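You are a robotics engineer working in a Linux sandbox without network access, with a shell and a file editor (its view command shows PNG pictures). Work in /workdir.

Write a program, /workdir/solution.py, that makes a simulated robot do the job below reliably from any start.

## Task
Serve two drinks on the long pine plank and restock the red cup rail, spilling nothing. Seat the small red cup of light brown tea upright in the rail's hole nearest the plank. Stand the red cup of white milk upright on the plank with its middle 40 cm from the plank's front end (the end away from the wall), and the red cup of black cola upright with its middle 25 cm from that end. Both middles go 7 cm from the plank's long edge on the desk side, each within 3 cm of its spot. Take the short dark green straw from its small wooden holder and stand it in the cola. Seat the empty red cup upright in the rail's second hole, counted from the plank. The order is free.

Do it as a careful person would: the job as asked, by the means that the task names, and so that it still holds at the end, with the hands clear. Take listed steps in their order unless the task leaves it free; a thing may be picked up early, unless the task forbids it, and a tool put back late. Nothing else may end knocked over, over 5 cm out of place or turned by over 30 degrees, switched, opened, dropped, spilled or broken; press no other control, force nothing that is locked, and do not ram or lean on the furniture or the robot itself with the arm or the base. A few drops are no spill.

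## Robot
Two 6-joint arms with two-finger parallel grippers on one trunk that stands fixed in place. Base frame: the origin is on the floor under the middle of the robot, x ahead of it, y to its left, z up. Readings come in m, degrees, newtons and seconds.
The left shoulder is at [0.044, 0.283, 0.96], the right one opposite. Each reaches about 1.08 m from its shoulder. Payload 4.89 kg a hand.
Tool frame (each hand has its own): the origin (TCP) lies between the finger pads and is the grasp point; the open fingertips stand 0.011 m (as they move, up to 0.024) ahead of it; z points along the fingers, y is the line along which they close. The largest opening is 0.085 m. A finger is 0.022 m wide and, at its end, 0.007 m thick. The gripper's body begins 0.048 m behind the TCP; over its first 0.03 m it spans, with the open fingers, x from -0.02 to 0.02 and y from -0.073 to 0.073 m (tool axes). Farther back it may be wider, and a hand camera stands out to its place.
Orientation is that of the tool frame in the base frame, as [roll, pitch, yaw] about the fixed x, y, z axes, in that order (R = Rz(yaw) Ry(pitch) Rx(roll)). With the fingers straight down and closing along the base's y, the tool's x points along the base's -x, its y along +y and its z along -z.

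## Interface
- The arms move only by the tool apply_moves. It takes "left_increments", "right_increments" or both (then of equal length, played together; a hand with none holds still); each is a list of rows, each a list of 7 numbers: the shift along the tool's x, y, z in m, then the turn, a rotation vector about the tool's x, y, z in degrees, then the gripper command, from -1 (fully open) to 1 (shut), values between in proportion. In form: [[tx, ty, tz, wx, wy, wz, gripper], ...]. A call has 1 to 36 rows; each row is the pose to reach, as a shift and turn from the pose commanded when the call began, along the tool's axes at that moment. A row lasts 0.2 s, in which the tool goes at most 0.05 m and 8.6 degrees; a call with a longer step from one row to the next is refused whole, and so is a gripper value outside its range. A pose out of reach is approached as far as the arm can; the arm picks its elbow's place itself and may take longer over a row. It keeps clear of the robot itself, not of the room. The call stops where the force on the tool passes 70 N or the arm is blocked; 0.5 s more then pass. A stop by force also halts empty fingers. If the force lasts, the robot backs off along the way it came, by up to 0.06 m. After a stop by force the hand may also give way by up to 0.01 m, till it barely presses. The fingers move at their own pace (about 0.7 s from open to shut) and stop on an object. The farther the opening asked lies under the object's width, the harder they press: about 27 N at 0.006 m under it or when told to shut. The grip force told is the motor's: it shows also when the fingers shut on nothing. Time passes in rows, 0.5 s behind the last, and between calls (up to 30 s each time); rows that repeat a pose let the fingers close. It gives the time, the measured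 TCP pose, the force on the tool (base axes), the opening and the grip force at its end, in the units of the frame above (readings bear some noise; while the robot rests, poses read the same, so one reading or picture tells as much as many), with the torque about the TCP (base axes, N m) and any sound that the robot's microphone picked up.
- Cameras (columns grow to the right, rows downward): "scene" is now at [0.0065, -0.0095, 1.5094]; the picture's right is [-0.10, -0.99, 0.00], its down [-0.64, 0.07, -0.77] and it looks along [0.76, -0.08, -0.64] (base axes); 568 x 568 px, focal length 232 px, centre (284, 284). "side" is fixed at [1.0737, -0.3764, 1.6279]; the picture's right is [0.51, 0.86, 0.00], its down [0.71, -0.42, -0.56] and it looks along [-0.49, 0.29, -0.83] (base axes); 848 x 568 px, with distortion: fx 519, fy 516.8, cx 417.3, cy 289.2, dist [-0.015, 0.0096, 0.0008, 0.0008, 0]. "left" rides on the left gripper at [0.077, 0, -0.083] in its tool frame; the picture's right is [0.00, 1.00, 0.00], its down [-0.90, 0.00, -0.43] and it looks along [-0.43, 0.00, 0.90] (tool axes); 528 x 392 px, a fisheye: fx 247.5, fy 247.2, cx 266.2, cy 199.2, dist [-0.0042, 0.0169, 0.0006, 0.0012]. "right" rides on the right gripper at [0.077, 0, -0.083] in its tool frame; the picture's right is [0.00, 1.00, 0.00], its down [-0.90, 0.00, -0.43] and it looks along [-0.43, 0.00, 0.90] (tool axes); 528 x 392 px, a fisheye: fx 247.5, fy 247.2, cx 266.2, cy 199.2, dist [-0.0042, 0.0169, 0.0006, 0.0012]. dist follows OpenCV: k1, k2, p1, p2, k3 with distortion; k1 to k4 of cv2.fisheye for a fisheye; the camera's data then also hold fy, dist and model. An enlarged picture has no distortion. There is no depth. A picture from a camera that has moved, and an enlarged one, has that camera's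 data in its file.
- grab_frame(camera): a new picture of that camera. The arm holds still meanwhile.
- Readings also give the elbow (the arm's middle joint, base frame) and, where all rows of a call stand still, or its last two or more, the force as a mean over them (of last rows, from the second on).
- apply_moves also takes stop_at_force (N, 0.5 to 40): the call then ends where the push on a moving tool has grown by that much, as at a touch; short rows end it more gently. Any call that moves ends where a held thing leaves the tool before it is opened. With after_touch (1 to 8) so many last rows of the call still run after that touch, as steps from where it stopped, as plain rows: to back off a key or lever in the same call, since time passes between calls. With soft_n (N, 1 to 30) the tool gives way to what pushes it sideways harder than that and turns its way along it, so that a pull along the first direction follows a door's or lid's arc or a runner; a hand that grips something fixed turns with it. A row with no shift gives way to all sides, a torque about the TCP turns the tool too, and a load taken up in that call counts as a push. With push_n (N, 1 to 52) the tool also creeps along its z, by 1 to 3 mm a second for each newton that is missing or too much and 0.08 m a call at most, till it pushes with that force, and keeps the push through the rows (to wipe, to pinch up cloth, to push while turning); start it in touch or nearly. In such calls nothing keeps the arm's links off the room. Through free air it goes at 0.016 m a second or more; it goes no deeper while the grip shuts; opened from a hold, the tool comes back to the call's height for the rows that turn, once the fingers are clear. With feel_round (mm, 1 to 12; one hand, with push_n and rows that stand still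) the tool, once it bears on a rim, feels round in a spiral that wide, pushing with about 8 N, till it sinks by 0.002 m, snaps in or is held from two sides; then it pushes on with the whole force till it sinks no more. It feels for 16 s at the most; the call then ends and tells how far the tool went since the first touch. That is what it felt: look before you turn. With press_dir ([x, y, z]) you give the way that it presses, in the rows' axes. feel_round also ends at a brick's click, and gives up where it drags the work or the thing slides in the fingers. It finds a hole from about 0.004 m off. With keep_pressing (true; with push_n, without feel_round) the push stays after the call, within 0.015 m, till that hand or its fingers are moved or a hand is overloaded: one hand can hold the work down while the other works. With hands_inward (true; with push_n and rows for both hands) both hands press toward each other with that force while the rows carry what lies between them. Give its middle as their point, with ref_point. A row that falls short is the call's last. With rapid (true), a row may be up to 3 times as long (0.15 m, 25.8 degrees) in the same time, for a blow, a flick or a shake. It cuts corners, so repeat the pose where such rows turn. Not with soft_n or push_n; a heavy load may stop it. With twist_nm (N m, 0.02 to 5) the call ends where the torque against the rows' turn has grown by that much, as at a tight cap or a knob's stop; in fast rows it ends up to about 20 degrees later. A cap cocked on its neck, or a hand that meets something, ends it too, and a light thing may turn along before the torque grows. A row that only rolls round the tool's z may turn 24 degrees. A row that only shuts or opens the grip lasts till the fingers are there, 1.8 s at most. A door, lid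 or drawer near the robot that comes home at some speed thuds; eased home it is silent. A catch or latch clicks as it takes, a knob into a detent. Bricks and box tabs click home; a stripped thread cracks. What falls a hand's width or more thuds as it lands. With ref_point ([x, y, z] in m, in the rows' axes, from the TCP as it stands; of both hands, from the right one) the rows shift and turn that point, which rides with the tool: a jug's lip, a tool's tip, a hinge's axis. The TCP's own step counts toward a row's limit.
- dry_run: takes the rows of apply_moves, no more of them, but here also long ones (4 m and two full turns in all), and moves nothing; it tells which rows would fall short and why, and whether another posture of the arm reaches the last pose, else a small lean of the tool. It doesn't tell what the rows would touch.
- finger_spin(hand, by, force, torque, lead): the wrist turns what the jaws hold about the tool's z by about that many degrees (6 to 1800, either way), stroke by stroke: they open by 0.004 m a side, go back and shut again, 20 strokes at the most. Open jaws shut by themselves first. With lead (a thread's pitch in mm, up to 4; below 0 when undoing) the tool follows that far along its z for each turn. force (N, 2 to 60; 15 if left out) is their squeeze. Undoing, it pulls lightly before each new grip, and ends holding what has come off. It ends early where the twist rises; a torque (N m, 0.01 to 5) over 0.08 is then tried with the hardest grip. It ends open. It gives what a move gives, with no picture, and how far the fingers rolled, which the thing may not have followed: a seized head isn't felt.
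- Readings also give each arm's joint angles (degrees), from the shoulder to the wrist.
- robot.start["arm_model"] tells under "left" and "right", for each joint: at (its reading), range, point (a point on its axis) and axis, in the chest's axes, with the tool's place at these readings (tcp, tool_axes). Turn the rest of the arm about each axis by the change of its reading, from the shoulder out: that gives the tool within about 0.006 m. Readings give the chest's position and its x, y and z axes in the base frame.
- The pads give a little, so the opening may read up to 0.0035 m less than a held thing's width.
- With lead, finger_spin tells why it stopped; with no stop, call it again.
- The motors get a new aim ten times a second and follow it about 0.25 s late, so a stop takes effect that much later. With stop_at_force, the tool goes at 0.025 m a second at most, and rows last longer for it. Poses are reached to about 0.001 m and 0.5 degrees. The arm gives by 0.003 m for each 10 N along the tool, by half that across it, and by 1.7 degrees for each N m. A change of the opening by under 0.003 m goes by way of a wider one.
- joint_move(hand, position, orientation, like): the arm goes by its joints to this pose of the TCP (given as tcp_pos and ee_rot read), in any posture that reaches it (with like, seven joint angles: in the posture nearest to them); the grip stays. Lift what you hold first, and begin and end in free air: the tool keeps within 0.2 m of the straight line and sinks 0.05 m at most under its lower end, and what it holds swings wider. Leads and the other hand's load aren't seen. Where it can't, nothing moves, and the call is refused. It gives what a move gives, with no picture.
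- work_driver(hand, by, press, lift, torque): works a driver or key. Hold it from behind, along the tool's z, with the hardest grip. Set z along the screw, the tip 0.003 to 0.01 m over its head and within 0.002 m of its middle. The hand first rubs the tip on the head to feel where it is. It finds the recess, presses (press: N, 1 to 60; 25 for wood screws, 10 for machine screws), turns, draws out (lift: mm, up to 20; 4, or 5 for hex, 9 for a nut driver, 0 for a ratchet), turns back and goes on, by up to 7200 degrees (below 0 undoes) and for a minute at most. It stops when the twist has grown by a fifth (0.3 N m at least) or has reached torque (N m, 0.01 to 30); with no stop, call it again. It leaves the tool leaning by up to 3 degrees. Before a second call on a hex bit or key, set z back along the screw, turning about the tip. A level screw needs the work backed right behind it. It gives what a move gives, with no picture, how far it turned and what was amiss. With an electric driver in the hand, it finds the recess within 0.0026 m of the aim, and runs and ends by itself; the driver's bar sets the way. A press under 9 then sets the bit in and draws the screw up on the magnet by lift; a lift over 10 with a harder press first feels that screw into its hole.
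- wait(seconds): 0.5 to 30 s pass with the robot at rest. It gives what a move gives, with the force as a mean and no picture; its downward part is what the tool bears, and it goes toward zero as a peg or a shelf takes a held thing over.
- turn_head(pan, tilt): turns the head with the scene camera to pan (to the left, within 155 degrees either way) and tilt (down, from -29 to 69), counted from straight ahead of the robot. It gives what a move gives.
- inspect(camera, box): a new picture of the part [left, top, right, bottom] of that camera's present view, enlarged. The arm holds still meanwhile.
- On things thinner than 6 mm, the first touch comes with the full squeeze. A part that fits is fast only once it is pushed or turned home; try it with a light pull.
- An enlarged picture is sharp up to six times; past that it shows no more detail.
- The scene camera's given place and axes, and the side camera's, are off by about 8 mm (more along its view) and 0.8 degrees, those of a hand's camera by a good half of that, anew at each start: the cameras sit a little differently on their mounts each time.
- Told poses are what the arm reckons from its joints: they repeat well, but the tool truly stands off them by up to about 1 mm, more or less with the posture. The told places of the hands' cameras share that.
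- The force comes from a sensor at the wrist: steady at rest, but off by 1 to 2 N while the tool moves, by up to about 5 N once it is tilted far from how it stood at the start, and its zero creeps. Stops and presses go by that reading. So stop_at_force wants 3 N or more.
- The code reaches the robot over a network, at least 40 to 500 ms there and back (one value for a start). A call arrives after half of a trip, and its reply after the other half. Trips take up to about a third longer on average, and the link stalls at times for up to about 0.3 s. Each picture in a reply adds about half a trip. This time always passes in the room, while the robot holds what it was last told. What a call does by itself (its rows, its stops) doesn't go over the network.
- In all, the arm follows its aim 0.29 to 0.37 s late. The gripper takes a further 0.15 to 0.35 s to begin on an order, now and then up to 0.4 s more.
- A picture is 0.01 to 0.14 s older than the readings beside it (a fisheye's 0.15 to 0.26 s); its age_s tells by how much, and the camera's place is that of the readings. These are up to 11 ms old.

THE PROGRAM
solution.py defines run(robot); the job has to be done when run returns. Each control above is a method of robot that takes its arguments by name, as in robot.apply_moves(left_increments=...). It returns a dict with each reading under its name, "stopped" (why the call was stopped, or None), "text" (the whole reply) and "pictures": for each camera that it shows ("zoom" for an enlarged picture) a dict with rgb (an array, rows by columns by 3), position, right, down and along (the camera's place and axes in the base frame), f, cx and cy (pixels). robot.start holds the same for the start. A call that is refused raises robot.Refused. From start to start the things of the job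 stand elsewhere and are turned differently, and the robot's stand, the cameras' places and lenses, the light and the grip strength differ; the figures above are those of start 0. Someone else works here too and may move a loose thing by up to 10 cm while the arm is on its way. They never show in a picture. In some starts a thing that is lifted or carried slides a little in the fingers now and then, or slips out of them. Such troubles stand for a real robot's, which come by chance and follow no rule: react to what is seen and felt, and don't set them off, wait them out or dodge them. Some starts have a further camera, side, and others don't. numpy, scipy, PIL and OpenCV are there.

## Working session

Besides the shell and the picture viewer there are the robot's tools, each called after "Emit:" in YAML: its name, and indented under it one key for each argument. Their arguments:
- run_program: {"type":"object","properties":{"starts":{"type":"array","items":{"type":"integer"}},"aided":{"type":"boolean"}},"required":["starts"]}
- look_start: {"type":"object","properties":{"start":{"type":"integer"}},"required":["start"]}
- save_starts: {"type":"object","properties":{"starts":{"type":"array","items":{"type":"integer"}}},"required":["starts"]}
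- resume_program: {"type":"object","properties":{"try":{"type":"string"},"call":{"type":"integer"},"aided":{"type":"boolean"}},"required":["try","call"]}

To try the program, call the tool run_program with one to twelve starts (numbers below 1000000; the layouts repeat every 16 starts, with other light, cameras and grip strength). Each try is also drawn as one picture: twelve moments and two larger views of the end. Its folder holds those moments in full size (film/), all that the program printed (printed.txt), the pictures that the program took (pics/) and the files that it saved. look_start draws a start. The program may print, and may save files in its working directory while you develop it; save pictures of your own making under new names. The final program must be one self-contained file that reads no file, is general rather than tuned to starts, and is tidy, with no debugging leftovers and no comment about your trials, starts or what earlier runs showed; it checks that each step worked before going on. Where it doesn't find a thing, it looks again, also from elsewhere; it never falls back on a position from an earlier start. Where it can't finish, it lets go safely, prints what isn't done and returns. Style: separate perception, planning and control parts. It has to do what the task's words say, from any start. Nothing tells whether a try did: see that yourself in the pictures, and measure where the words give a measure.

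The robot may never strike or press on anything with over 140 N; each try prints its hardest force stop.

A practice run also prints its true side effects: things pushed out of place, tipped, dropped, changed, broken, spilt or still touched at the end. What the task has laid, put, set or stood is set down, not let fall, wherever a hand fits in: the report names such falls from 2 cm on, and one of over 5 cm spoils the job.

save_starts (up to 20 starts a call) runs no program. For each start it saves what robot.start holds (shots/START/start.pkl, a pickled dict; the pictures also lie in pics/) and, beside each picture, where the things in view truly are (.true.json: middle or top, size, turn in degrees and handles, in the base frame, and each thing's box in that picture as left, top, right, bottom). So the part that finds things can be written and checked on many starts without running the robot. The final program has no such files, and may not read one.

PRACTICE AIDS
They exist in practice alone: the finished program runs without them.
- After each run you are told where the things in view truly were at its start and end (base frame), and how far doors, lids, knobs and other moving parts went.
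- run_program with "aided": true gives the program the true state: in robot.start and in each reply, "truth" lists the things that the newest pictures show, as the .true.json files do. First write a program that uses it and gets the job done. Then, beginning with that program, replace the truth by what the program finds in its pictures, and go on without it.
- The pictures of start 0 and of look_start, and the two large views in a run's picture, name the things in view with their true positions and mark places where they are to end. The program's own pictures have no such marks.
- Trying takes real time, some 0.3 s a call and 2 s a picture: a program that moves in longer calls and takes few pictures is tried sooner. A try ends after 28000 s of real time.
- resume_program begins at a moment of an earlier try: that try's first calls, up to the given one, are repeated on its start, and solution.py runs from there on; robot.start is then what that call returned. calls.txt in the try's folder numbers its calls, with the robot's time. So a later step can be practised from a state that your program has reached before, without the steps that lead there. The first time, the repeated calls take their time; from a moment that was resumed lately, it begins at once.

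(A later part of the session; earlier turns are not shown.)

```bash
cd /workdir && cat build.sh && sh build.sh final && cmp final.py solution.py && wc -l solution.py && awk 'length>100' solution.py | head; python3 -m pyflakes solution.py 2>&1 | head
```

```text
cat src/a_head.py src/b_perception.py src/c_planning.py src/d_control.py > final.py
if [ "$1" = final ]; then cp final.py solution.py; else cat final.py src/z_dev.py $1 > solution.py; fi
python3 -c "import solution"
1450 solution.py
python3.13: No module named pyflakes
```

```bash
cd /workdir && sed -n 1,520p final.py
```

```text
"""Serve milk and cola on the plank, stand the straw in the cola and restock the cup rail.

The right arm does the work and its hand camera does the measuring; the left arm only fetches
what lies beyond the right one's reach. Lengths are in metres, angles in degrees, and points in
the robot's base frame.
"""
from contextlib import suppress
from dataclasses import dataclass, field, replace
from itertools import product

import cv2
import numpy as np
from scipy import ndimage
from scipy.optimize import least_squares
from scipy.spatial.transform import Rotation

UP = np.array([0.0, 0.0, 1.0])

# The order: how far along the plank each drink goes, and which hole takes the other cups.
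FROM_FRONT_END = {"milk": 0.40, "cola": 0.25}
FROM_DESK_EDGE = 0.07
HOLE_NUMBER = {"tea": 0, "empty": 1}

# Sizes of the things. A cup's place is the middle of the bright crest of its rim.
RIM_RADIUS = 0.0245
CREST_RADIUS = 0.0232
CREST_HEIGHT = 0.046
WALL_SLOPE = 11.0
HOLE_RADIUS = 0.0202
HOLE_DEPTH = 0.013
RAIL_HEIGHT = 0.038
STRAW_LENGTH = 0.070
STRAW_WIDTH = 0.006
USUAL_DESK_HEIGHT = 0.75


def unit(vector):
    return vector / np.maximum(np.linalg.norm(vector, axis=-1, keepdims=True), 1e-12)


def at_height(point, z):
    return np.array([point[0], point[1], z])


def flat_distance(a, b):
    return float(np.hypot(a[0] - b[0], a[1] - b[1]))


def heading_of(vector):
    return float(np.degrees(np.arctan2(vector[1], vector[0])))


def toward(heading):
    """Horizontal unit vectors at the given headings."""
    angle = np.radians(heading)
    return np.stack([np.cos(angle), np.sin(angle), np.zeros_like(angle)], axis=-1)


def fingertip_reach(opening):
    """How far the fingertips stand ahead of the TCP at this opening."""
    return 0.0245 - 0.0135 * (opening / 0.085) ** 2.5


# --------------------------------------------------------------------------------------------
# Perception: from pictures to places
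# --------------------------------------------------------------------------------------------

SPOKES = toward(np.arange(0.0, 360.0, 5.0))


@dataclass
class Gripper:
    """Pose and opening of the gripper at the moment of a picture."""
    position: np.ndarray
    axes: np.ndarray
    opening: float

    def hides(self, eye, points):
        eye = (eye - self.position) @ self.axes
        sight = (points - self.position) @ self.axes - eye
        hidden = np.zeros(points.shape[:-1], bool)
        for face in (0.013, -0.013):
            share = (face - eye[0]) / np.minimum(sight[..., 0], -1e-6)
            across = np.abs(eye[1] + share * sight[..., 1]) - self.opening / 2
            depth = eye[2] + share * sight[..., 2]
            thickness = np.interp(depth - fingertip_reach(self.opening),
                                  [-0.062, -0.06, -0.036, -0.018, 0.002],
                                  [1.0, 0.04, 0.028, 0.013, 0.011], right=-1.0)
            hidden |= (share < 1) & (((across > -0.001) & (across < thickness)) | (depth < -0.04))
        return hidden


class View:
    """A picture and the geometry that ties its pixels to the base frame."""

    def __init__(self, picture, gripper=None):
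        self.rgb = picture["rgb"].astype(np.float32)
        self.focal = np.array([picture["f"], picture.get("fy", picture["f"])])
        self.middle = np.array([picture["cx"], picture["cy"]])
        self.fisheye = picture["dist"] if picture.get("model") == "fisheye" else None
        axes = np.transpose([picture["right"], picture["down"], picture["along"]])
        self.eye = self.told_eye = np.array(picture["position"], float)
        self.axes = self.told_axes = Rotation.from_matrix(axes).as_matrix()
        self.gripper = gripper

    def remount(self, mount):
        """Correct the told camera pose by a shift and a turn in the camera's own axes."""
        self.eye = self.told_eye + self.told_axes @ mount[:3]
        self.axes = self.told_axes @ cv2.Rodrigues(mount[3:])[0]

    def project(self, points):
        local = (points - self.eye) @ self.axes
        if self.fisheye is None:
            return self.middle + self.focal * local[..., :2] / np.maximum(local[..., 2:], 1e-3)
        side = np.maximum(np.linalg.norm(local[..., :2], axis=-1, keepdims=True), 1e-9)
        angle = np.arctan2(side, local[..., 2:])
        bent = angle * np.polyval([*self.fisheye[::-1], 1.0], angle ** 2)
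        return self.middle + self.focal * local[..., :2] * bent / side

    def colours(self, points):
        """Colours seen toward a two-dimensional grid of points."""
        return cv2.remap(self.rgb, self.project(points).astype(np.float32), None, cv2.INTER_LINEAR)

    def shows(self, points):
        """Whether points lie inside the picture and are not behind the gripper."""
        pixels = self.project(points)
        inside = np.all((pixels > 1) & (pixels < np.array(self.rgb.shape[1::-1]) - 2), axis=-1)
        if self.fisheye is not None:
            inside &= np.linalg.norm((pixels - self.middle) / self.focal, axis=-1) < 1.1
        if self.gripper is not None:
            inside &= ~self.gripper.hides(self.eye, points)
        return inside

    def slide(self, points, z):
        """Where the lines of sight through the points reach height z."""
        sight = points - self.eye
        return self.eye + sight * (z - self.eye[2]) / sight[..., 2:]


class Plan:
    """A view redrawn as seen from straight above, on the horizontal plane through `centre`."""

    def __init__(self, view, centre, reach, step):
        ticks = np.arange(-reach, reach, step)
        x, y = np.meshgrid(centre[0] + ticks, centre[1] + ticks, indexing="ij")
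        self.step = step
        self.points = np.stack([x, y, np.full_like(x, centre[2])], axis=-1)
        self.valid = view.shows(self.points)
        self.rgb = cv2.GaussianBlur(view.colours(self.points), (0, 0), 0.7)


def whiteness(rgb):
    """High on the cups' white rims, low on wood, red paint and dark things."""
    return rgb[..., 2] - 0.5 * rgb[..., 0]


def redness(rgb):
    """Over 0.4 on the rail and the cups' walls, near zero on wood and grey."""
    red, green, blue = np.moveaxis(rgb, -1, 0)
    return (red - green - np.abs(green - blue)) / (red + 25)


def is_dark_green(rgb, tinge=0):
    """`tinge` allows for the red that bleeds from the wood into a streak a few pixels wide."""
    red, green, blue = np.moveaxis(rgb, -1, 0)
    most_red = np.maximum(1.17 * green, green + tinge)
    return (green > 1.5 * blue + 3) & (red < most_red) & (green < 130)


def regions(mask, least_area):
    """Masks of the connected regions of a mask, the largest first."""
    labels, _ = ndimage.label(mask)
    areas = np.bincount(labels.ravel())[1:]
    return [labels == index + 1 for index in np.argsort(-areas) if areas[index] >= least_area]


def red_regions(plan):
    red = ndimage.binary_opening((redness(plan.rgb) > 0.35) & plan.valid)
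    return regions(red, 0.004 / plan.step ** 2)


@dataclass
class Board:
    """A level rectangular top: its middle, the heading of its length, and its size."""
    middle: np.ndarray
    heading: float
    length: float
    width: float

    def point(self, along, leftward=0.0):
        return self.middle + along * toward(self.heading) + leftward * toward(self.heading + 90)

    def beyond(self, points):
        """How far points lie outside the outline, as seen from above."""
        local = (points - self.middle) @ toward(self.heading + np.array([0, 90])).T
        return np.max(np.abs(local) - [self.length / 2, self.width / 2], axis=-1)


def find_rail(view, around, reach):
    """The long red rail, heading to the robot's left; `around` lies at about its height."""
    plan = Plan(view, around, reach, reach / 200)
    for region in red_regions(plan):
        corners = cv2.boxPoints(cv2.minAreaRect(plan.points[region][:, :2].astype(np.float32)))
        short, long = sorted(np.diff(corners[:3], axis=0), key=np.linalg.norm)
        rail = Board(at_height(corners.mean(axis=0), around[2]), heading_of(long) % 180,
                     float(np.linalg.norm(long)), float(np.linalg.norm(short)))
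        if 0.27 < rail.length < 0.55 and 0.06 < rail.width < 0.2:
            return rail
    return None


class Ring:
    """A level circle found in one view; its distance follows from its apparent size."""

    def __init__(self, view, centre, support):
        self.view = view
        self.local = (centre - view.eye) @ view.axes
        self.support = support

    @property
    def centre(self):
        return self.view.eye + self.view.axes @ self.local


def rim_crest(rgb):
    return -40 * ndimage.gaussian_filter1d(whiteness(rgb), 9, axis=1, order=2, mode="nearest")


def paint_edge(rgb):
    return 225 * ndimage.gaussian_filter1d(redness(rgb), 9, axis=1, order=1, mode="nearest")


def trace_ring(view, guess, radius, response):
    """Fit a level circle of known radius to the peaks of `response` along its spokes."""
    design = np.column_stack([SPOKES[:, :2], np.ones(len(SPOKES))])
    offsets = np.arange(-0.007, 0.007, 0.0001)
    centre = guess
    for window in (0.0035, 0.002, 0.0015, 0.0015):
        strength = response(view.colours(centre + SPOKES[:, None] * (radius + offsets)[:, None]))
        peaks = strength == ndimage.maximum_filter1d(strength, 5, axis=1)
        strength = np.where(peaks & (np.abs(offsets) <= window), strength, 0)
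        found = offsets[strength.argmax(axis=1)]
        usable = view.shows(centre + SPOKES * radius) & (strength.max(axis=1) > 1)
        if usable.mean() < 0.35:
            return None
        misfit = found - np.median(found[usable])
        for scale in (0.003, 0.0015, 0.0008, 0.0005, 0.0005):
            weight = usable / (1 + (misfit / scale) ** 2)
            fit = np.linalg.lstsq(design * weight[:, None], found * weight, rcond=None)[0]
            misfit = found - design @ fit
        centre = view.eye + (centre + at_height(fit, 0) - view.eye) * radius / (radius + fit[2])
    return Ring(view, centre, float(np.mean(usable & (np.abs(misfit) < 0.0007))))


def find_rims(view, around, reach, spread):
    """Rims of upright cups within `reach` of a point and within `spread` of its height."""
    plan = Plan(view, around, reach + 0.04, 0.00125)
    patch = cv2.getStructuringElement(cv2.MORPH_ELLIPSE, (7, 7))
    crest = cv2.morphologyEx(whiteness(plan.rgb), cv2.MORPH_TOPHAT, patch)
    crest = crest / (cv2.dilate(crest, patch) + 8) * plan.valid
    drop = view.eye[2] - around[2]
    smallest, largest = CREST_RADIUS / plan.step * drop / np.maximum(
        [drop + spread, drop - spread], 0.05)
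    radii = np.arange(smallest - 0.5, largest + 1)
    ticks = np.arange(-int(largest) - 6, int(largest) + 7)
    distance = np.hypot(*np.meshgrid(ticks, ticks))
    scores = []
    for radius in radii:
        on, off = np.exp(-(distance - radius) ** 2), np.exp(-(distance - radius - 3) ** 2)
        scores.append(cv2.filter2D(crest, -1, on / on.sum() - off / off.sum()))
    best, size = np.max(scores, axis=0), radii[np.argmax(scores, axis=0)] * plan.step
    rims = []
    for spot in zip(*np.nonzero((best > 0.2) & (best == cv2.dilate(best, np.ones((31, 31)))))):
        guess = view.eye + (plan.points[spot] - view.eye) * CREST_RADIUS / size[spot]
        rim = trace_ring(view, guess, CREST_RADIUS, rim_crest)
        if rim and rim.support > 0.6 and flat_distance(rim.centre, around) < reach:
            rims.append(rim)
    return sorted(rims, key=lambda rim: flat_distance(rim.centre, around))


def find_slide(view, rim_in_tool):
    """How far a held cup has slid toward the fingertips from where it was gripped."""
    sideways = np.linspace(-0.0015, 0.0015, 5)
    shifts = np.array(list(product(sideways, sideways, np.arange(-0.026, 0.022, 0.0005))))
    places = view.gripper.position + (rim_in_tool + shifts) @ view.gripper.axes.T

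    def brightness(radius):
        colours = view.colours(places[:, None] + SPOKES * radius)
        return np.log(np.maximum(whiteness(colours), 0) + 15)

    inner, crest, outer = (brightness(CREST_RADIUS + offset) for offset in (-0.0022, 0, 0.0022))
    ridge = np.clip(crest - inner, -0.3, 0.3) + np.clip(crest - outer, -0.6, 0.6)
    scores = np.mean(ridge * view.shows(places[:, None] + SPOKES * CREST_RADIUS), axis=1)
    best = np.argmax(scores - 10000 * np.sum(shifts[:, :2] ** 2, axis=1))
    return shifts[best, 2] if scores[best] > 0.2 else None


def find_holes(view, around, reach):
    """Free holes of the rail; `around` lies at about the height of the rail's top."""
    plan = Plan(view, around, max(reach, 0.06) + 0.04, 0.00125)
    holes = []
    for paint in red_regions(plan):
        gaps = ndimage.binary_fill_holes(ndimage.binary_closing(paint, iterations=2)) & ~paint
        for gap in regions(ndimage.binary_opening(gaps, iterations=3), 300):
            radius = plan.step * np.sqrt(gap.sum() / np.pi)
            red, _, blue = np.mean(plan.rgb[gap], axis=0)
            if 0.7 < radius / HOLE_RADIUS < 1.4 and blue < 0.7 * red:
                guess = view.eye + (plan.points[gap].mean(axis=0) - view.eye) * HOLE_RADIUS / radius
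                hole = trace_ring(view, guess, HOLE_RADIUS, paint_edge)
                if hole and hole.support > 0.6 and flat_distance(hole.centre, around) < reach:
                    holes.append(hole)
    return holes


def contents_of(rim):
    """What a cup holds, from a view nearly straight into it."""
    white = np.median(rim.view.colours((rim.centre + SPOKES * CREST_RADIUS)[None])[0], axis=0)
    surface = rim.centre - 0.024 * UP + SPOKES * np.linspace(0.005, 0.014, 8)[:, None, None]
    red, green, blue = (rim.view.colours(surface).reshape(-1, 3) / white).T
    if np.median(red) < 0.15:
        return "cola"
    if np.percentile(green, 25) > 0.58:
        return "milk"
    return "tea" if np.median(blue / np.maximum(green, 0.01)) < 0.87 else "empty"


@dataclass
class ToppledCup:
    """A cup on its side: the middle of its mouth, and the way that the mouth faces."""
    mouth: np.ndarray
    way: np.ndarray

    @property
    def middle(self):
        return self.mouth - CREST_HEIGHT / 2 * self.way


def find_toppled_cups(view, ground, reach, rail):
    """Red patches of a cup's size, beside the rail, that border on white."""
    plan = Plan(view, ground + 0.03 * UP, reach, 0.001)
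    red = (redness(plan.rgb) > 0.25) & plan.valid
    for z in (rail.middle[2], rail.middle[2] - RAIL_HEIGHT):
        red &= rail.beyond(view.slide(plan.points, z)) > 0.002
    white = whiteness(plan.rgb)
    for wall in regions(ndimage.binary_opening(red, iterations=3), 800):
        wall = ndimage.binary_closing(wall, iterations=6)
        gap = ndimage.distance_transform_edt(~wall)
        border = (gap > 0) & (gap < 6)
        lip = border & (white >= np.percentile(white[border], 90))
        if wall.sum() < 2800:
            middle = plan.points[wall].mean(axis=0)
            facing = unit(plan.points[lip].mean(axis=0) - middle)
            yield ToppledCup(at_height(middle + 0.026 * facing, ground[2] + CREST_RADIUS),
                             unit(facing + np.tan(np.radians(WALL_SLOPE)) * UP))


def cross_sights(eyes, points, trust=0.0):
    """The place nearest to the lines of sight; `trust` weighs the points' own distances."""
    sights = unit(np.subtract(points, eyes))
    weights = np.eye(3) - (1 - trust) * sights[:, :, None] * sights[:, None, :]
    aims = np.einsum("nij,nj->i", weights, points)
    return np.linalg.lstsq(weights.sum(axis=0), aims, rcond=None)[0]


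def locate(rings):
    """The common centre of one circle seen in one or more views."""
    return cross_sights([ring.view.eye for ring in rings], [ring.centre for ring in rings], 0.002)


def show_one_circle(rings):
    """Whether the lines of sight meet, at about the distances that the rings' sizes tell."""
    misses = locate(rings) - [ring.centre for ring in rings]
    sights = unit(np.array([ring.centre - ring.view.eye for ring in rings]))
    return (np.linalg.norm(misses, axis=1).max() < 0.045
            and np.linalg.norm(np.cross(misses, sights), axis=1).max() < 0.014)


def group_rings(rings):
    """Sort rings into groups that show the same circle from different views."""
    groups = []
    for ring in sorted(rings, key=lambda ring: -ring.support):
        group = next((group for group in groups if show_one_circle([*group, ring])), None)
        if group is None:
            groups.append([ring])
        elif all(other.view is not ring.view for other in group):
            group.append(ring)
    return groups


def calibrate_mount(views, groups):
    """The hand camera's mounting error that makes all views agree, and the misfit in pixels."""
    def misfits(unknowns):
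        for view in views:
            view.remount(unknowns[:6])
        seen = [250 * (unit((centre - ring.view.eye) @ ring.view.axes) - unit(ring.local))
                for centre, group in zip(unknowns[6:].reshape(-1, 3), groups) for ring in group]
        return np.concatenate([80 * unknowns[:3], 40 * unknowns[3:6], *seen])

    first = np.concatenate([np.zeros(6), *map(locate, groups)])
    rough = least_squares(misfits, first, loss="soft_l1", f_scale=1.0, x_scale=0.001)
    fine = least_squares(misfits, rough.x, loss="cauchy", f_scale=0.7, x_scale=0.001)
    errors = np.linalg.norm(misfits(fine.x)[6:].reshape(-1, 3), axis=1)
    return fine.x[:6], float(np.median(errors))


def wood_edge(view, starts, way, wood):
    """Where scans from the start points first come onto wood as bright as `wood`."""
    points = starts[:, None] + np.arange(0, 0.09, 0.0005)[:, None] * way
    bright = ndimage.minimum_filter1d(view.colours(points)[..., 1], 21, axis=1, origin=-10)
    first = (bright > 0.65 * wood).argmax(axis=1)
    rows = np.arange(len(starts))
    clear = view.shows(points[rows, first]) & view.shows(points[rows, first - 6])
    return points[rows, first][clear & (first > 6)]


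def find_plank(views, guess):
    """Fit the plank's front end, long edges and height; it heads away from its front end."""
    ahead, left = toward(guess.heading), toward(guess.heading + 90)
    front = guess.point(-guess.length / 2)
    outside = guess.width / 2 + 0.045
    scans = [(front - 0.05 * ahead + np.linspace(-0.04, 0.04, 12)[:, None] * left, ahead),
             (front - outside * left + np.linspace(0.03, 0.4, 38)[:, None] * ahead, left),
             (front + outside * left + np.linspace(0.02, 0.11, 14)[:, None] * ahead, -left)]
    edges = []
    for view in views:
        patch = Plan(view, front + 0.05 * ahead, 0.025, 0.005)
        for edge, (starts, way) in enumerate(scans):
            if patch.valid.all() and (view.eye - starts[0]) @ way > 0.06:
                wood = np.median(patch.rgb[..., 1])
                edges.append((view, edge, wood_edge(view, starts, way, wood)))
    which = np.array([edge for _, edge, points in edges for _ in points], int)
    if len(set(which)) < 3:
        return None

    def misfits(unknowns):
        *offsets, turn, z = unknowns
        normals = toward(guess.heading + np.degrees(turn) + np.array([0, 90, 90]))
        return np.concatenate([(view.slide(points, z) - front) @ normals[edge] - offsets[edge]
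                               for view, edge, points in edges])

    fit = [0, -guess.width / 2, guess.width / 2, 0, front[2]]
    for loss in ("soft_l1", "cauchy"):
        fit = least_squares(misfits, fit, loss=loss, f_scale=0.001, x_scale=0.001).x
    end, right_edge, left_edge, turn, z = fit
    agreeing = np.bincount(which[np.abs(misfits(fit)) < 0.002], minlength=3)
    if agreeing.min() < 8 or not 0.1 < left_edge - right_edge < 0.2:
        return None
    plank = Board(at_height(front, z), guess.heading + np.degrees(turn), guess.length,
                  left_edge - right_edge)
    return replace(plank, middle=plank.point(end + plank.length / 2, (left_edge + right_edge) / 2))


@dataclass
class Bar:
    """A dark green streak in one view: two points on the lines of sight through its ends."""
    view: View
    ends: np.ndarray


def find_bar(view, around, reach):
    """The largest dark green streak of the straw's width near a point."""
    plan = Plan(view, around, reach, 0.0005)
    green = is_dark_green(cv2.GaussianBlur(plan.rgb, (0, 0), 1.0)) & plan.valid
    green = ndimage.binary_opening(ndimage.binary_closing(green, iterations=2), iterations=2)
    for region in regions(green, 120):
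        points = plan.points[region]
        middle = points.mean(axis=0)
        way = np.linalg.eigh(np.cov(points.T))[1][:, -1]
        along = (points - middle) @ way
        length = np.ptp(along)
        width = len(points) * plan.step ** 2 / length
        if 0.45 < width / STRAW_WIDTH < 1.6 and 1.8 * width < length < 1.7 * STRAW_LENGTH:
            spans = np.array([along.min() + width / 2, along.max() - width / 2])
            return Bar(view, middle + spans[:, None] * way)
    return None


@dataclass
class Straw:
    tip: np.ndarray
    foot: np.ndarray

    @property
    def way(self):
        return unit(self.tip - self.foot)

    def whole(self):
        """The straw at its full length, counted from its tip."""
        return Straw(self.tip, self.tip - STRAW_LENGTH * self.way)

    def reversed(self):
        return Straw(self.foot, self.tip)


def locate_straw(bars):
    """The part of the straw that shows, along the line where the bars' planes of sight meet."""
    eyes = np.array([bar.view.eye for bar in bars])
    sights = unit(np.array([bar.ends for bar in bars]) - eyes[:, None])
    normals = unit(np.cross(sights[:, 0], sights[:, 1]))
    _, spreads, axes = np.linalg.svd(normals)
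    way = axes[-1] * np.copysign(1, axes[-1, 2])
    origin = np.linalg.lstsq([*normals, way], [*np.sum(normals * eyes, axis=1), 0], rcond=None)[0]
    across = np.cross(sights, normals[:, None])
    ends = np.sort(np.sum((eyes[:, None] - origin) * across, axis=2) / (across @ way), axis=1)
    mismatch = np.diff(np.sort(ends, axis=0), axis=0).min()
    if spreads[1] < 0.08 or mismatch > 0.004 or not 0.3 < np.ptp(ends) / STRAW_LENGTH < 1.2:
        return None
    return Straw(origin + ends.max() * way, origin + ends.min() * way)


def straw_shows_in(view, cup):
    """Whether the straw is seen crossing the cup's mouth."""
    bar = find_bar(view, cup, 0.06)
    if bar is None:
        return False
    nearest_end = min(flat_distance(end, cup) for end in bar.ends)
    nearest = min(flat_distance(point, cup) for point in np.linspace(*bar.ends, 30))
    return nearest_end < RIM_RADIUS and nearest < 0.8 * RIM_RADIUS
```

```bash
cd /workdir && sed -n 520,980p final.py
```

```text
def find_held_foot(view, straw):
    """Place of the foot of a held straw that may have slid along its length."""
    sideways = np.linspace(-0.005, 0.005, 21)[:, None] * view.gripper.axes[:, 1]
    line = straw.foot - np.arange(-0.025, 0.035, 0.0005)[:, None] * straw.way
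    strip = cv2.GaussianBlur(view.colours(line[:, None] + sideways), (0, 0), 1.0)
    for region in regions(ndimage.binary_opening(is_dark_green(strip, 16), iterations=2), 100):
        last = np.flatnonzero(region.any(axis=1))[-1]
        return line[last] + 0.002 * straw.way + sideways[region[last - 6]].mean(axis=0)
    return None


# --------------------------------------------------------------------------------------------
# Planning: from places to poses
# --------------------------------------------------------------------------------------------

FINGERS_DOWN = Rotation.from_euler("y", 180, degrees=True)
CAMERA_PLACE = np.array([0.077, 0.0, -0.083])
PAD = np.array([0.0, 0.0, 0.014])
GAZE_LEAN = 12.0    # the gaze passes between the fingers, this far off the tool's axis
GAZE = Rotation.from_euler("y", -GAZE_LEAN, degrees=True).apply(UP)
ARM_ROOT = np.array([0.06, -0.42, 0.96])
WIDEST = 0.085
VIEW_OPENING = 0.075
PINCH_OPENING = 0.024
STEEPEST_LEAN = 65.0
CUP_SPACING = 2 * RIM_RADIUS + 0.01
STROKE = 0.075      # length of the push that frees a lying cup

# Views of the rail: the aim's place along and behind the rail, then distance, yaw and lean.
SURVEY = [(-0.06, 0.08, 0.36, 0, -8), (-0.02, 0.0, 0.26, 0, 15), (0.0, 0.0, 0.28, -70, -5),
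          (0.0, 0.03, 0.26, 0, -32), (0.0, 0.0, 0.28, 85, -5),
          (-0.26, 0.02, 0.24, 0, -12), (-0.26, 0.12, 0.30, 0, -25)]


@dataclass(frozen=True)
class Pose:
    """The TCP's place, with the fingers down, then turned, leant from the camera and rolled."""
    position: np.ndarray
    yaw: float = 0.0
    lean: float = 0.0
    roll: float = 0.0

    @classmethod
    def from_reading(cls, position, angles):
        turn = Rotation.from_euler("xyz", angles, degrees=True) * FINGERS_DOWN.inv()
        yaw, roll, pitch = turn.as_euler("ZXY", degrees=True)
        return cls(np.array(position, float), yaw, -pitch, roll)

    @classmethod
    def bringing(cls, tool_point, target, *angles):
        """The pose that brings a point of the tool frame to the target."""
        return cls(target - cls(target, *angles).rotation.apply(tool_point), *angles)

    @property
    def angles(self):
        return np.array([self.yaw, self.lean, self.roll])

    @property
    def rotation(self):
        turn = Rotation.from_euler("ZXY", [self.yaw, self.roll, -self.lean], degrees=True)
        return turn * FINGERS_DOWN

    def to_tool(self, points):
        return self.rotation.inv().apply(points - self.position)

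    def to_base(self, points):
        return self.position + self.rotation.apply(points)

    def shifted(self, shift):
        return replace(self, position=self.position + shift)

    def drawn_back(self, distance):
        return replace(self, position=self.to_base(-distance * UP))

    def at_least(self, z):
        return self.shifted(max(z - self.position[2], 0) * UP)

    def blend(self, other, share):
        return Pose(self.position + share * (other.position - self.position),
                    *(self.angles + share * (other.angles - self.angles)))


REST = {"left": Pose(np.array([0.42, 0.52, 1.15])), "right": Pose(np.array([0.42, -0.52, 1.15]))}


def wrist_yaw(heading):
    """The same heading, counted within the turn that the wrist makes with ease."""
    return (heading + 150) % 360 - 150


def viewpoint(target, distance, yaw, lean):
    return Pose.bringing(CAMERA_PLACE + distance * GAZE, target, yaw, lean)


def viewpoints(target, distance, yaw, lean):
    """The wanted viewpoint, then others that stand higher or ask for less reach."""
    outward = heading_of(target - ARM_ROOT)
    concessions = (0, 0), (0.5, 5), (1, 12), (1, 22), (1, 35)
    for extra_distance, (share, extra_lean) in product((0, 0.06), concessions):
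        yield viewpoint(target, distance + extra_distance, yaw + share * (outward - yaw),
                        min(lean + extra_lean, 35))


def overhead_viewpoints(target, yaw):
    return viewpoints(target, 0.22, yaw, -GAZE_LEAN)


def survey_viewpoints(rail, attempt):
    for along, behind, distance, yaw, lean in SURVEY:
        yield viewpoints(rail.point(along, -behind), distance + 0.03 * attempt,
                         rail.heading - 90 + yaw + 15 * attempt, lean)


def guess_plank(rail):
    """A first guess at the plank, which runs to the wall from the rail's right end."""
    return Board(rail.point(-rail.length / 2 - 0.07, -0.23) + 0.02 * UP, rail.heading - 90,
                 0.6, 0.14)


def taken_holes(free_holes, cups):
    """Tops of the holes under those cups that stand level with the free holes."""
    tops = [cup + (HOLE_DEPTH - CREST_HEIGHT) * UP for cup in cups]
    return [top for top in tops if any(abs(top[2] - hole[2]) < 0.009 for hole in free_holes)]


def holes_in_order(rail, holes):
    """Tops of the rail's holes, counted from the plank, up to the first gap in the row."""
    on_rail = [hole for hole in holes if rail.beyond(hole) < 0]
    last, widest_gap, row = rail.point(-rail.length / 2), 0.09, []
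    for hole in sorted(on_rail, key=lambda hole: hole @ toward(rail.heading)):
        if flat_distance(hole, last) > widest_gap:
            break
        row.append(at_height(hole, rail.middle[2]))
        last, widest_gap = hole, 0.13
    return row


def finger_outline(opening):
    """Points on the fingers and their links, in the tool frame."""
    half, tip = opening / 2, fingertip_reach(opening)
    profile = [(half, tip), *np.linspace((half + 0.007, tip), (half + 0.011, -0.005), 7),
               (half + 0.018, -0.015), (half + 0.025, -0.025), (half + 0.032, -0.048),
               (half, -0.048), (0.0, -0.048), (0.073, -0.075)]
    return [(x, side * y, z) for y, z in profile for side in (-1, 1) for x in (-0.011, 0.011)]


def hand_outline(opening):
    """Points on the gripper and its camera, in the tool frame."""
    camera = CAMERA_PLACE + list(product((-0.02, 0.02), (-0.02, 0.02), (-0.04, 0.01)))
    return np.vstack([finger_outline(opening), camera, 0.045 * SPOKES[::9] - 0.09 * UP])


def wrist_outline(pose):
    """Points under the wrist's joints and the forearm's end, in the base frame."""
    fingers = pose.rotation.apply(UP)
    wrist = pose.position - 0.242 * fingers
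    elbow_axis = toward(heading_of(wrist - ARM_ROOT) + 78)
    joint = wrist + 0.1 * unit(np.cross(elbow_axis, fingers))
    return np.vstack([centre + 0.04 * SPOKES[::9] - 0.085 * UP
                      for centre in (wrist, joint, joint - 0.127 * elbow_axis)])


@dataclass
class Bench:
    """What is known of the things on the desk."""
    rail: Board
    plank: Board
    holes: list
    cups: dict
    straw: Straw = None
    holder: np.ndarray = None
    failed_grips: list = field(default_factory=list)

    @property
    def desk_height(self):
        return self.rail.middle[2] - RAIL_HEIGHT

    @property
    def travel_height(self):
        """A TCP height at which the empty hand passes over everything."""
        return self.plank.middle[2] + STRAW_LENGTH + 0.05

    def ground_under(self, point):
        on_plank = self.plank.beyond(point) < 0
        return at_height(point, self.plank.middle[2] if on_plank else self.desk_height)

    def spot(self, name):
        """Where the bottom of this cup belongs."""
        if name in HOLE_NUMBER:
            return self.holes[HOLE_NUMBER[name]] - HOLE_DEPTH * UP
        return self.plank.point(FROM_FRONT_END[name] - self.plank.length / 2,
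                                self.plank.width / 2 - FROM_DESK_EDGE)

    def is_served(self, name):
        if name not in self.cups:
            return False
        bottom, spot = self.cups[name] - CREST_HEIGHT * UP, self.spot(name)
        return flat_distance(bottom, spot) < 0.015 and abs(bottom[2] - spot[2]) < 0.009

    def cups_on_spot(self, name):
        """The cups that take up some of this cup's spot."""
        return {other for other, cup in self.cups.items()
                if flat_distance(cup, self.spot(name)) < CUP_SPACING}

    def obstacles(self, points, ignored):
        """Each obstacle's level distances from the points, with the height of its top."""
        yield np.full(len(points), -1.0), self.desk_height
        for board in (self.rail, self.plank):
            yield board.beyond(points), board.middle[2]
        posts = [(cup, RIM_RADIUS) for name, cup in self.cups.items() if name != ignored]
        if self.holder is not None:
            posts.append((self.holder, 0.038))
        if self.straw is not None and ignored not in ("straw", "cola"):
            posts.append((self.straw.tip, STRAW_WIDTH))
        for top, radius in posts:
            yield np.linalg.norm((points - top)[:, :2], axis=1) - radius, top[2]

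    def clearance(self, pose, opening, ignored=None):
        points = np.vstack([pose.to_base(hand_outline(opening)), wrist_outline(pose)])
        return min(np.maximum(beside, points[:, 2] - top).min()
                   for beside, top in self.obstacles(points, ignored))

    def room_around(self, point):
        """Level distance from a point to the nearest thing on the desk."""
        return min(beside[0] for beside, top in self.obstacles(point[None], None)
                   if top > self.desk_height)

    def highest_between(self, start, end, ignored):
        """Height of the highest thing that a load passes over on its way."""
        return max(top for beside, top in self.obstacles(np.linspace(start, end, 60), ignored)
                   if beside.min() < 0.05)

    def failures_like(self, grip):
        return sum(flat_distance(grip.position, failed.position) < 0.03
                   and abs(grip.yaw - failed.yaw) < 50 for failed in self.failed_grips)

    def roomiest(self, poses, opening, ignored):
        """The poses where the hand fits: those with ample room first, in their given order."""
        rooms = [min(self.clearance(pose, opening, ignored), 0.008) for pose in poses]
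        return [poses[index] for index in np.argsort(np.negative(rooms), kind="stable")
                if rooms[index] > 0.001]

    def search_spots(self, near):
        """Places to look at that cover the work area, the nearest first."""
        spots = [self.rail.point(along, -behind)
                 for along in (-0.26, -0.04, 0.18, 0.34) for behind in (0.08, 0.28)]
        return sorted(spots, key=lambda spot: flat_distance(spot, near))


@dataclass(frozen=True)
class Hold:
    """A way to hold a cup: the fingers' openings, and the TCP's place beside and above the cup."""
    opening: float
    closing: float
    beside: float = 0.0
    above: float = 0.0
    roll: float = 0.0

    @property
    def rim_in_tool(self):
        return Pose(np.array([0.0, self.beside, self.above]), roll=self.roll).to_tool(np.zeros(3))


# Thin cups are pinched by their wall, above the drink, so that they are never squeezed across.
# The tea's sturdy cup is too full for that.
BY_THE_WALL = Hold(opening=PINCH_OPENING, closing=0.0, beside=0.020, above=0.003, roll=-WALL_SLOPE)
ACROSS_THE_RIM = Hold(opening=0.075, closing=0.042)
HOLDS = {"tea": ACROSS_THE_RIM, "milk": BY_THE_WALL, "cola": BY_THE_WALL, "empty": BY_THE_WALL}


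def cup_poses(bench, name, place, leans):
    """Ways to hold a cup at a place; fingers that close across the rail come first."""
    hold = HOLDS[name]
    poses = [Pose.bringing(hold.rim_in_tool, place, bench.rail.heading + turn, lean, hold.roll)
             for lean in leans for turn in sorted(range(-165, 61, 15), key=abs)]
    return bench.roomiest(poses, hold.opening, name)


def uprighting(way):
    """The lean and the roll that make a direction of the tool frame point up."""
    return np.degrees([np.arctan2(-way[0], -way[2]), np.arcsin(way[1])])


def righting_grips(bench, cup, approach):
    """Poses from which the approach puts a finger aslant into the mouth of a lying cup."""
    inward = heading_of(approach)
    beside = BY_THE_WALL.beside * toward(inward + 90)
    poses = [Pose.bringing(PAD, cup.mouth + side * beside - approach,
                           wrist_yaw(inward - side * WALL_SLOPE + 180 * (lean < 0)), lean)
             for lean, side in product((45, -45, 30, -30, 16, -16, 5), (1, -1))]
    return bench.roomiest(poses, PINCH_OPENING, None)


def righting_releases(bench, held):
    """Poses that stand a cup that was picked up lying on the front part of the plank."""
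    places = [bench.plank.point(along - bench.plank.length / 2) for along in (0.12, 0.06)]
    lean, roll = uprighting(held.way)
    lean = np.clip(lean, -STEEPEST_LEAN, STEEPEST_LEAN)
    yaws = bench.plank.heading + np.copysign([90, 70, 110, 45], lean)
    poses = [Pose.bringing(held.mouth, place + CREST_HEIGHT * UP, yaw, lean, roll)
             for place, yaw in product(places, yaws)]
    return bench.roomiest(poses, PINCH_OPENING, None)


def stroke_through(cup, start):
    return STROKE * toward(heading_of(cup.middle - start))


def freeing_poses(bench, cup):
    """Poses from which shut fingers draw a lying cup back by its rim, or roll it aside."""
    facing = heading_of(cup.way)
    starts = [cup.mouth + 0.012 * toward(facing) + 0.018 * UP,
              *(cup.middle + 0.038 * toward(facing + np.array([90, -90])))]
    poses = [Pose.bringing(fingertip_reach(0.0) * UP, start,
                           wrist_yaw(heading_of(cup.middle - start) + turn))
             for start in starts for turn in (90, -90)
             if bench.room_around(cup.middle + 0.8 * stroke_through(cup, start)) > RIM_RADIUS]
    return [pose for pose in poses if bench.clearance(pose, 0.0) > 0.001]


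def handover_poses(bench, grip):
    """Poses that lay a thing, just as it lay, on the part of the desk that both arms reach."""
    place = at_height(bench.rail.point(-0.02, -0.15), grip.position[2] + 0.004)
    poses = [replace(grip, position=place, yaw=yaw) for yaw in (-90, 90, -45, 45, 0)]
    return bench.roomiest(poses, PINCH_OPENING, "straw")


def raised_over(pose, z):
    """The pose, lifted as far as it takes to keep the pinching fingers above a height."""
    lowest = pose.to_base(finger_outline(STRAW_WIDTH))[:, 2].min()
    return pose.shifted(max(z - lowest, 0) * UP)


def straw_grips(bench):
    """Ways to pinch an end of the straw so that the rest of it shows in the hand's camera."""
    straws, slants = [bench.straw.whole()], (20, 32, 45)
    if bench.straw.way[2] < 0.3:
        straws, slants = [bench.straw, bench.straw.reversed()], (90, 75)
    outward = heading_of(bench.straw.tip - ARM_ROOT)
    poses = []
    for slant, straw in product(slants, straws):
        along = [wrist_yaw(heading_of(straw.way) + turn) for turn in (0, 180)]
        for yaw in [*(outward + np.array([0, -30, 30, -60, 60])), *along]:
            ahead, aside = toward(np.array([yaw, yaw + 90])) @ straw.way
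            lean = slant - np.degrees(np.arctan2(ahead, straw.way[2]))
            if abs(aside) < 0.1 and -50 < lean < 40:
                pose = Pose.bringing(PAD, straw.tip - 0.005 * straw.way, yaw, lean)
                poses.append(raised_over(pose, straw.foot[2] + 0.002))
    return bench.roomiest(poses, PINCH_OPENING, "straw")


def straw_releases(bench, held):
    """Poses that stand the held straw in the cola and keep the fingers out of the cup."""
    rim = bench.cups["cola"]
    lean = min(uprighting(held.way)[0], STEEPEST_LEAN)
    dipped, mid_cup = held.foot + 0.02 * held.way, rim + (0.025 - CREST_HEIGHT) * UP
    poses = [raised_over(Pose.bringing(dipped, mid_cup, yaw, lean), rim[2] + 0.004)
             for yaw in heading_of(rim - ARM_ROOT) + np.array([40, 70, 0, -40, -70])]
    return bench.roomiest(poses, PINCH_OPENING, "cola")
# --------------------------------------------------------------------------------------------
# Control: moving, gripping and checking
# --------------------------------------------------------------------------------------------

HOVER = 0.04         # height over a cup's place at which the hand pauses for a last look
LANDING = 0.023      # height over its place from which a load is lowered by feel
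OVERTRAVEL = 0.008   # how far past its aim a move by feel may go
LOWEST_HANG = 0.016  # how far a cup can slide in the fingers and still be held
NUDGES = 0.0035 * np.array([(0, 0, 0), (0, 1, 0), (0, -1, 0), (0, 2, 0), (1, 0, 0), (-1, 0, 0)])
ROW_TIME = 0.2
ACCELERATION = 0.3   # low enough for the drinks to stay calm
STEPS = ("tea", "milk", "cola", "empty", "straw")
ROUNDS = 7


class Setback(Exception):
    """A step did not work out; the scene has to be looked at anew."""


class OutOfReach(Setback):
    """The arm cannot get to where it is needed."""


class Arm:
    """Smooth moves, touches and pictures with one arm."""

    def __init__(self, robot, side):
        self.robot, self.side = robot, side
        self.root = ARM_ROOT * [1, 1 if side == "right" else -1, 1]
        self.readings = robot.start
        self.pose = self.measured()
        self.asked_opening = WIDEST
        self.camera_place = self.pose.to_tool(robot.start["pictures"][side]["position"])
        self.mount = np.zeros(6)

    def reading(self, name):
        return self.readings[f"{self.side}_{name}"]

    def measured(self):
        return Pose.from_reading(self.reading("tcp_pos"), self.reading("ee_rot"))

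    def is_holding(self):
        return (self.reading("finger_force") > 1
                and self.reading("gripper_width") > max(self.asked_opening, 0.002))

    def rows(self, goal, shares):
        rows = []
        for share in shares:
            pose = self.pose.blend(goal, share)
            turn = (self.pose.rotation.inv() * pose.rotation).as_rotvec(degrees=True)
            row = [*self.pose.to_tool(pose.position), *turn, 1 - 2 * self.asked_opening / WIDEST]
            rows.append([float(value) for value in row])
        return {f"{self.side}_increments": rows}

    def play(self, goal, shares, **options):
        """Go toward the goal by the given shares of the way; tell why it stopped, if it did."""
        try:
            self.readings = self.robot.apply_moves(**self.rows(goal, shares), **options)
        except self.robot.Refused as refusal:
            raise Setback(f"a move was refused: {refusal}") from refusal
        reached, stopped = self.measured(), self.readings["stopped"]
        if stopped and "on the row's line" in stopped:
            way = goal.position - self.pose.position
            goal = self.pose.blend(goal, (reached.position - self.pose.position) @ way
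                                   / max(way @ way, 1e-6))
        elif stopped or np.linalg.norm(reached.position - goal.position) > 0.0012:
            halfway = (self.pose.yaw + goal.yaw) / 2
            goal = replace(reached, yaw=halfway + (reached.yaw - halfway + 180) % 360 - 180)
        self.pose = goal
        return stopped

    def can_reach(self, goal):
        with_margin = goal.shifted(0.006 * unit(goal.position - self.root))
        reply = self.robot.dry_run(**self.rows(with_margin, np.linspace(0.2, 1, 5)))
        return "every row is in reach" in reply["text"]

    def move(self, goal):
        """Go in a straight line, easing in and out, and come to rest."""
        step = 0.02 if self.is_holding() else 0.03
        for _ in range(3):
            distance = np.linalg.norm(goal.position - self.pose.position)
            turn = np.linalg.norm(goal.angles - self.pose.angles)
            if distance < 0.0003 and turn < 0.3:
                return
            easing = np.sqrt(6 * distance / ACCELERATION) / ROW_TIME
            count = int(np.ceil(max(distance / step, turn / 5.3, easing)))
            if count > 34:
                self.move(self.pose.blend(goal, 0.5))
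                continue
            times = np.minimum(np.arange(1, count + 3) / count, 1)
            stopped = self.play(goal, times ** 2 * (3 - 2 * times))
            if stopped and not ("left the tool" in stopped and self.is_holding()):
                raise Setback(f"a move was stopped: {stopped}")
        if np.linalg.norm(goal.position - self.pose.position) > 0.004:
            raise OutOfReach("the hand did not get where it was sent")

    def go_over(self, poses, height):
        """Rise and cross to above the first of the poses that is in reach; give that pose."""
        self.move(self.pose.at_least(height))
        for pose in poses:
            if self.can_reach(pose.at_least(height)):
```

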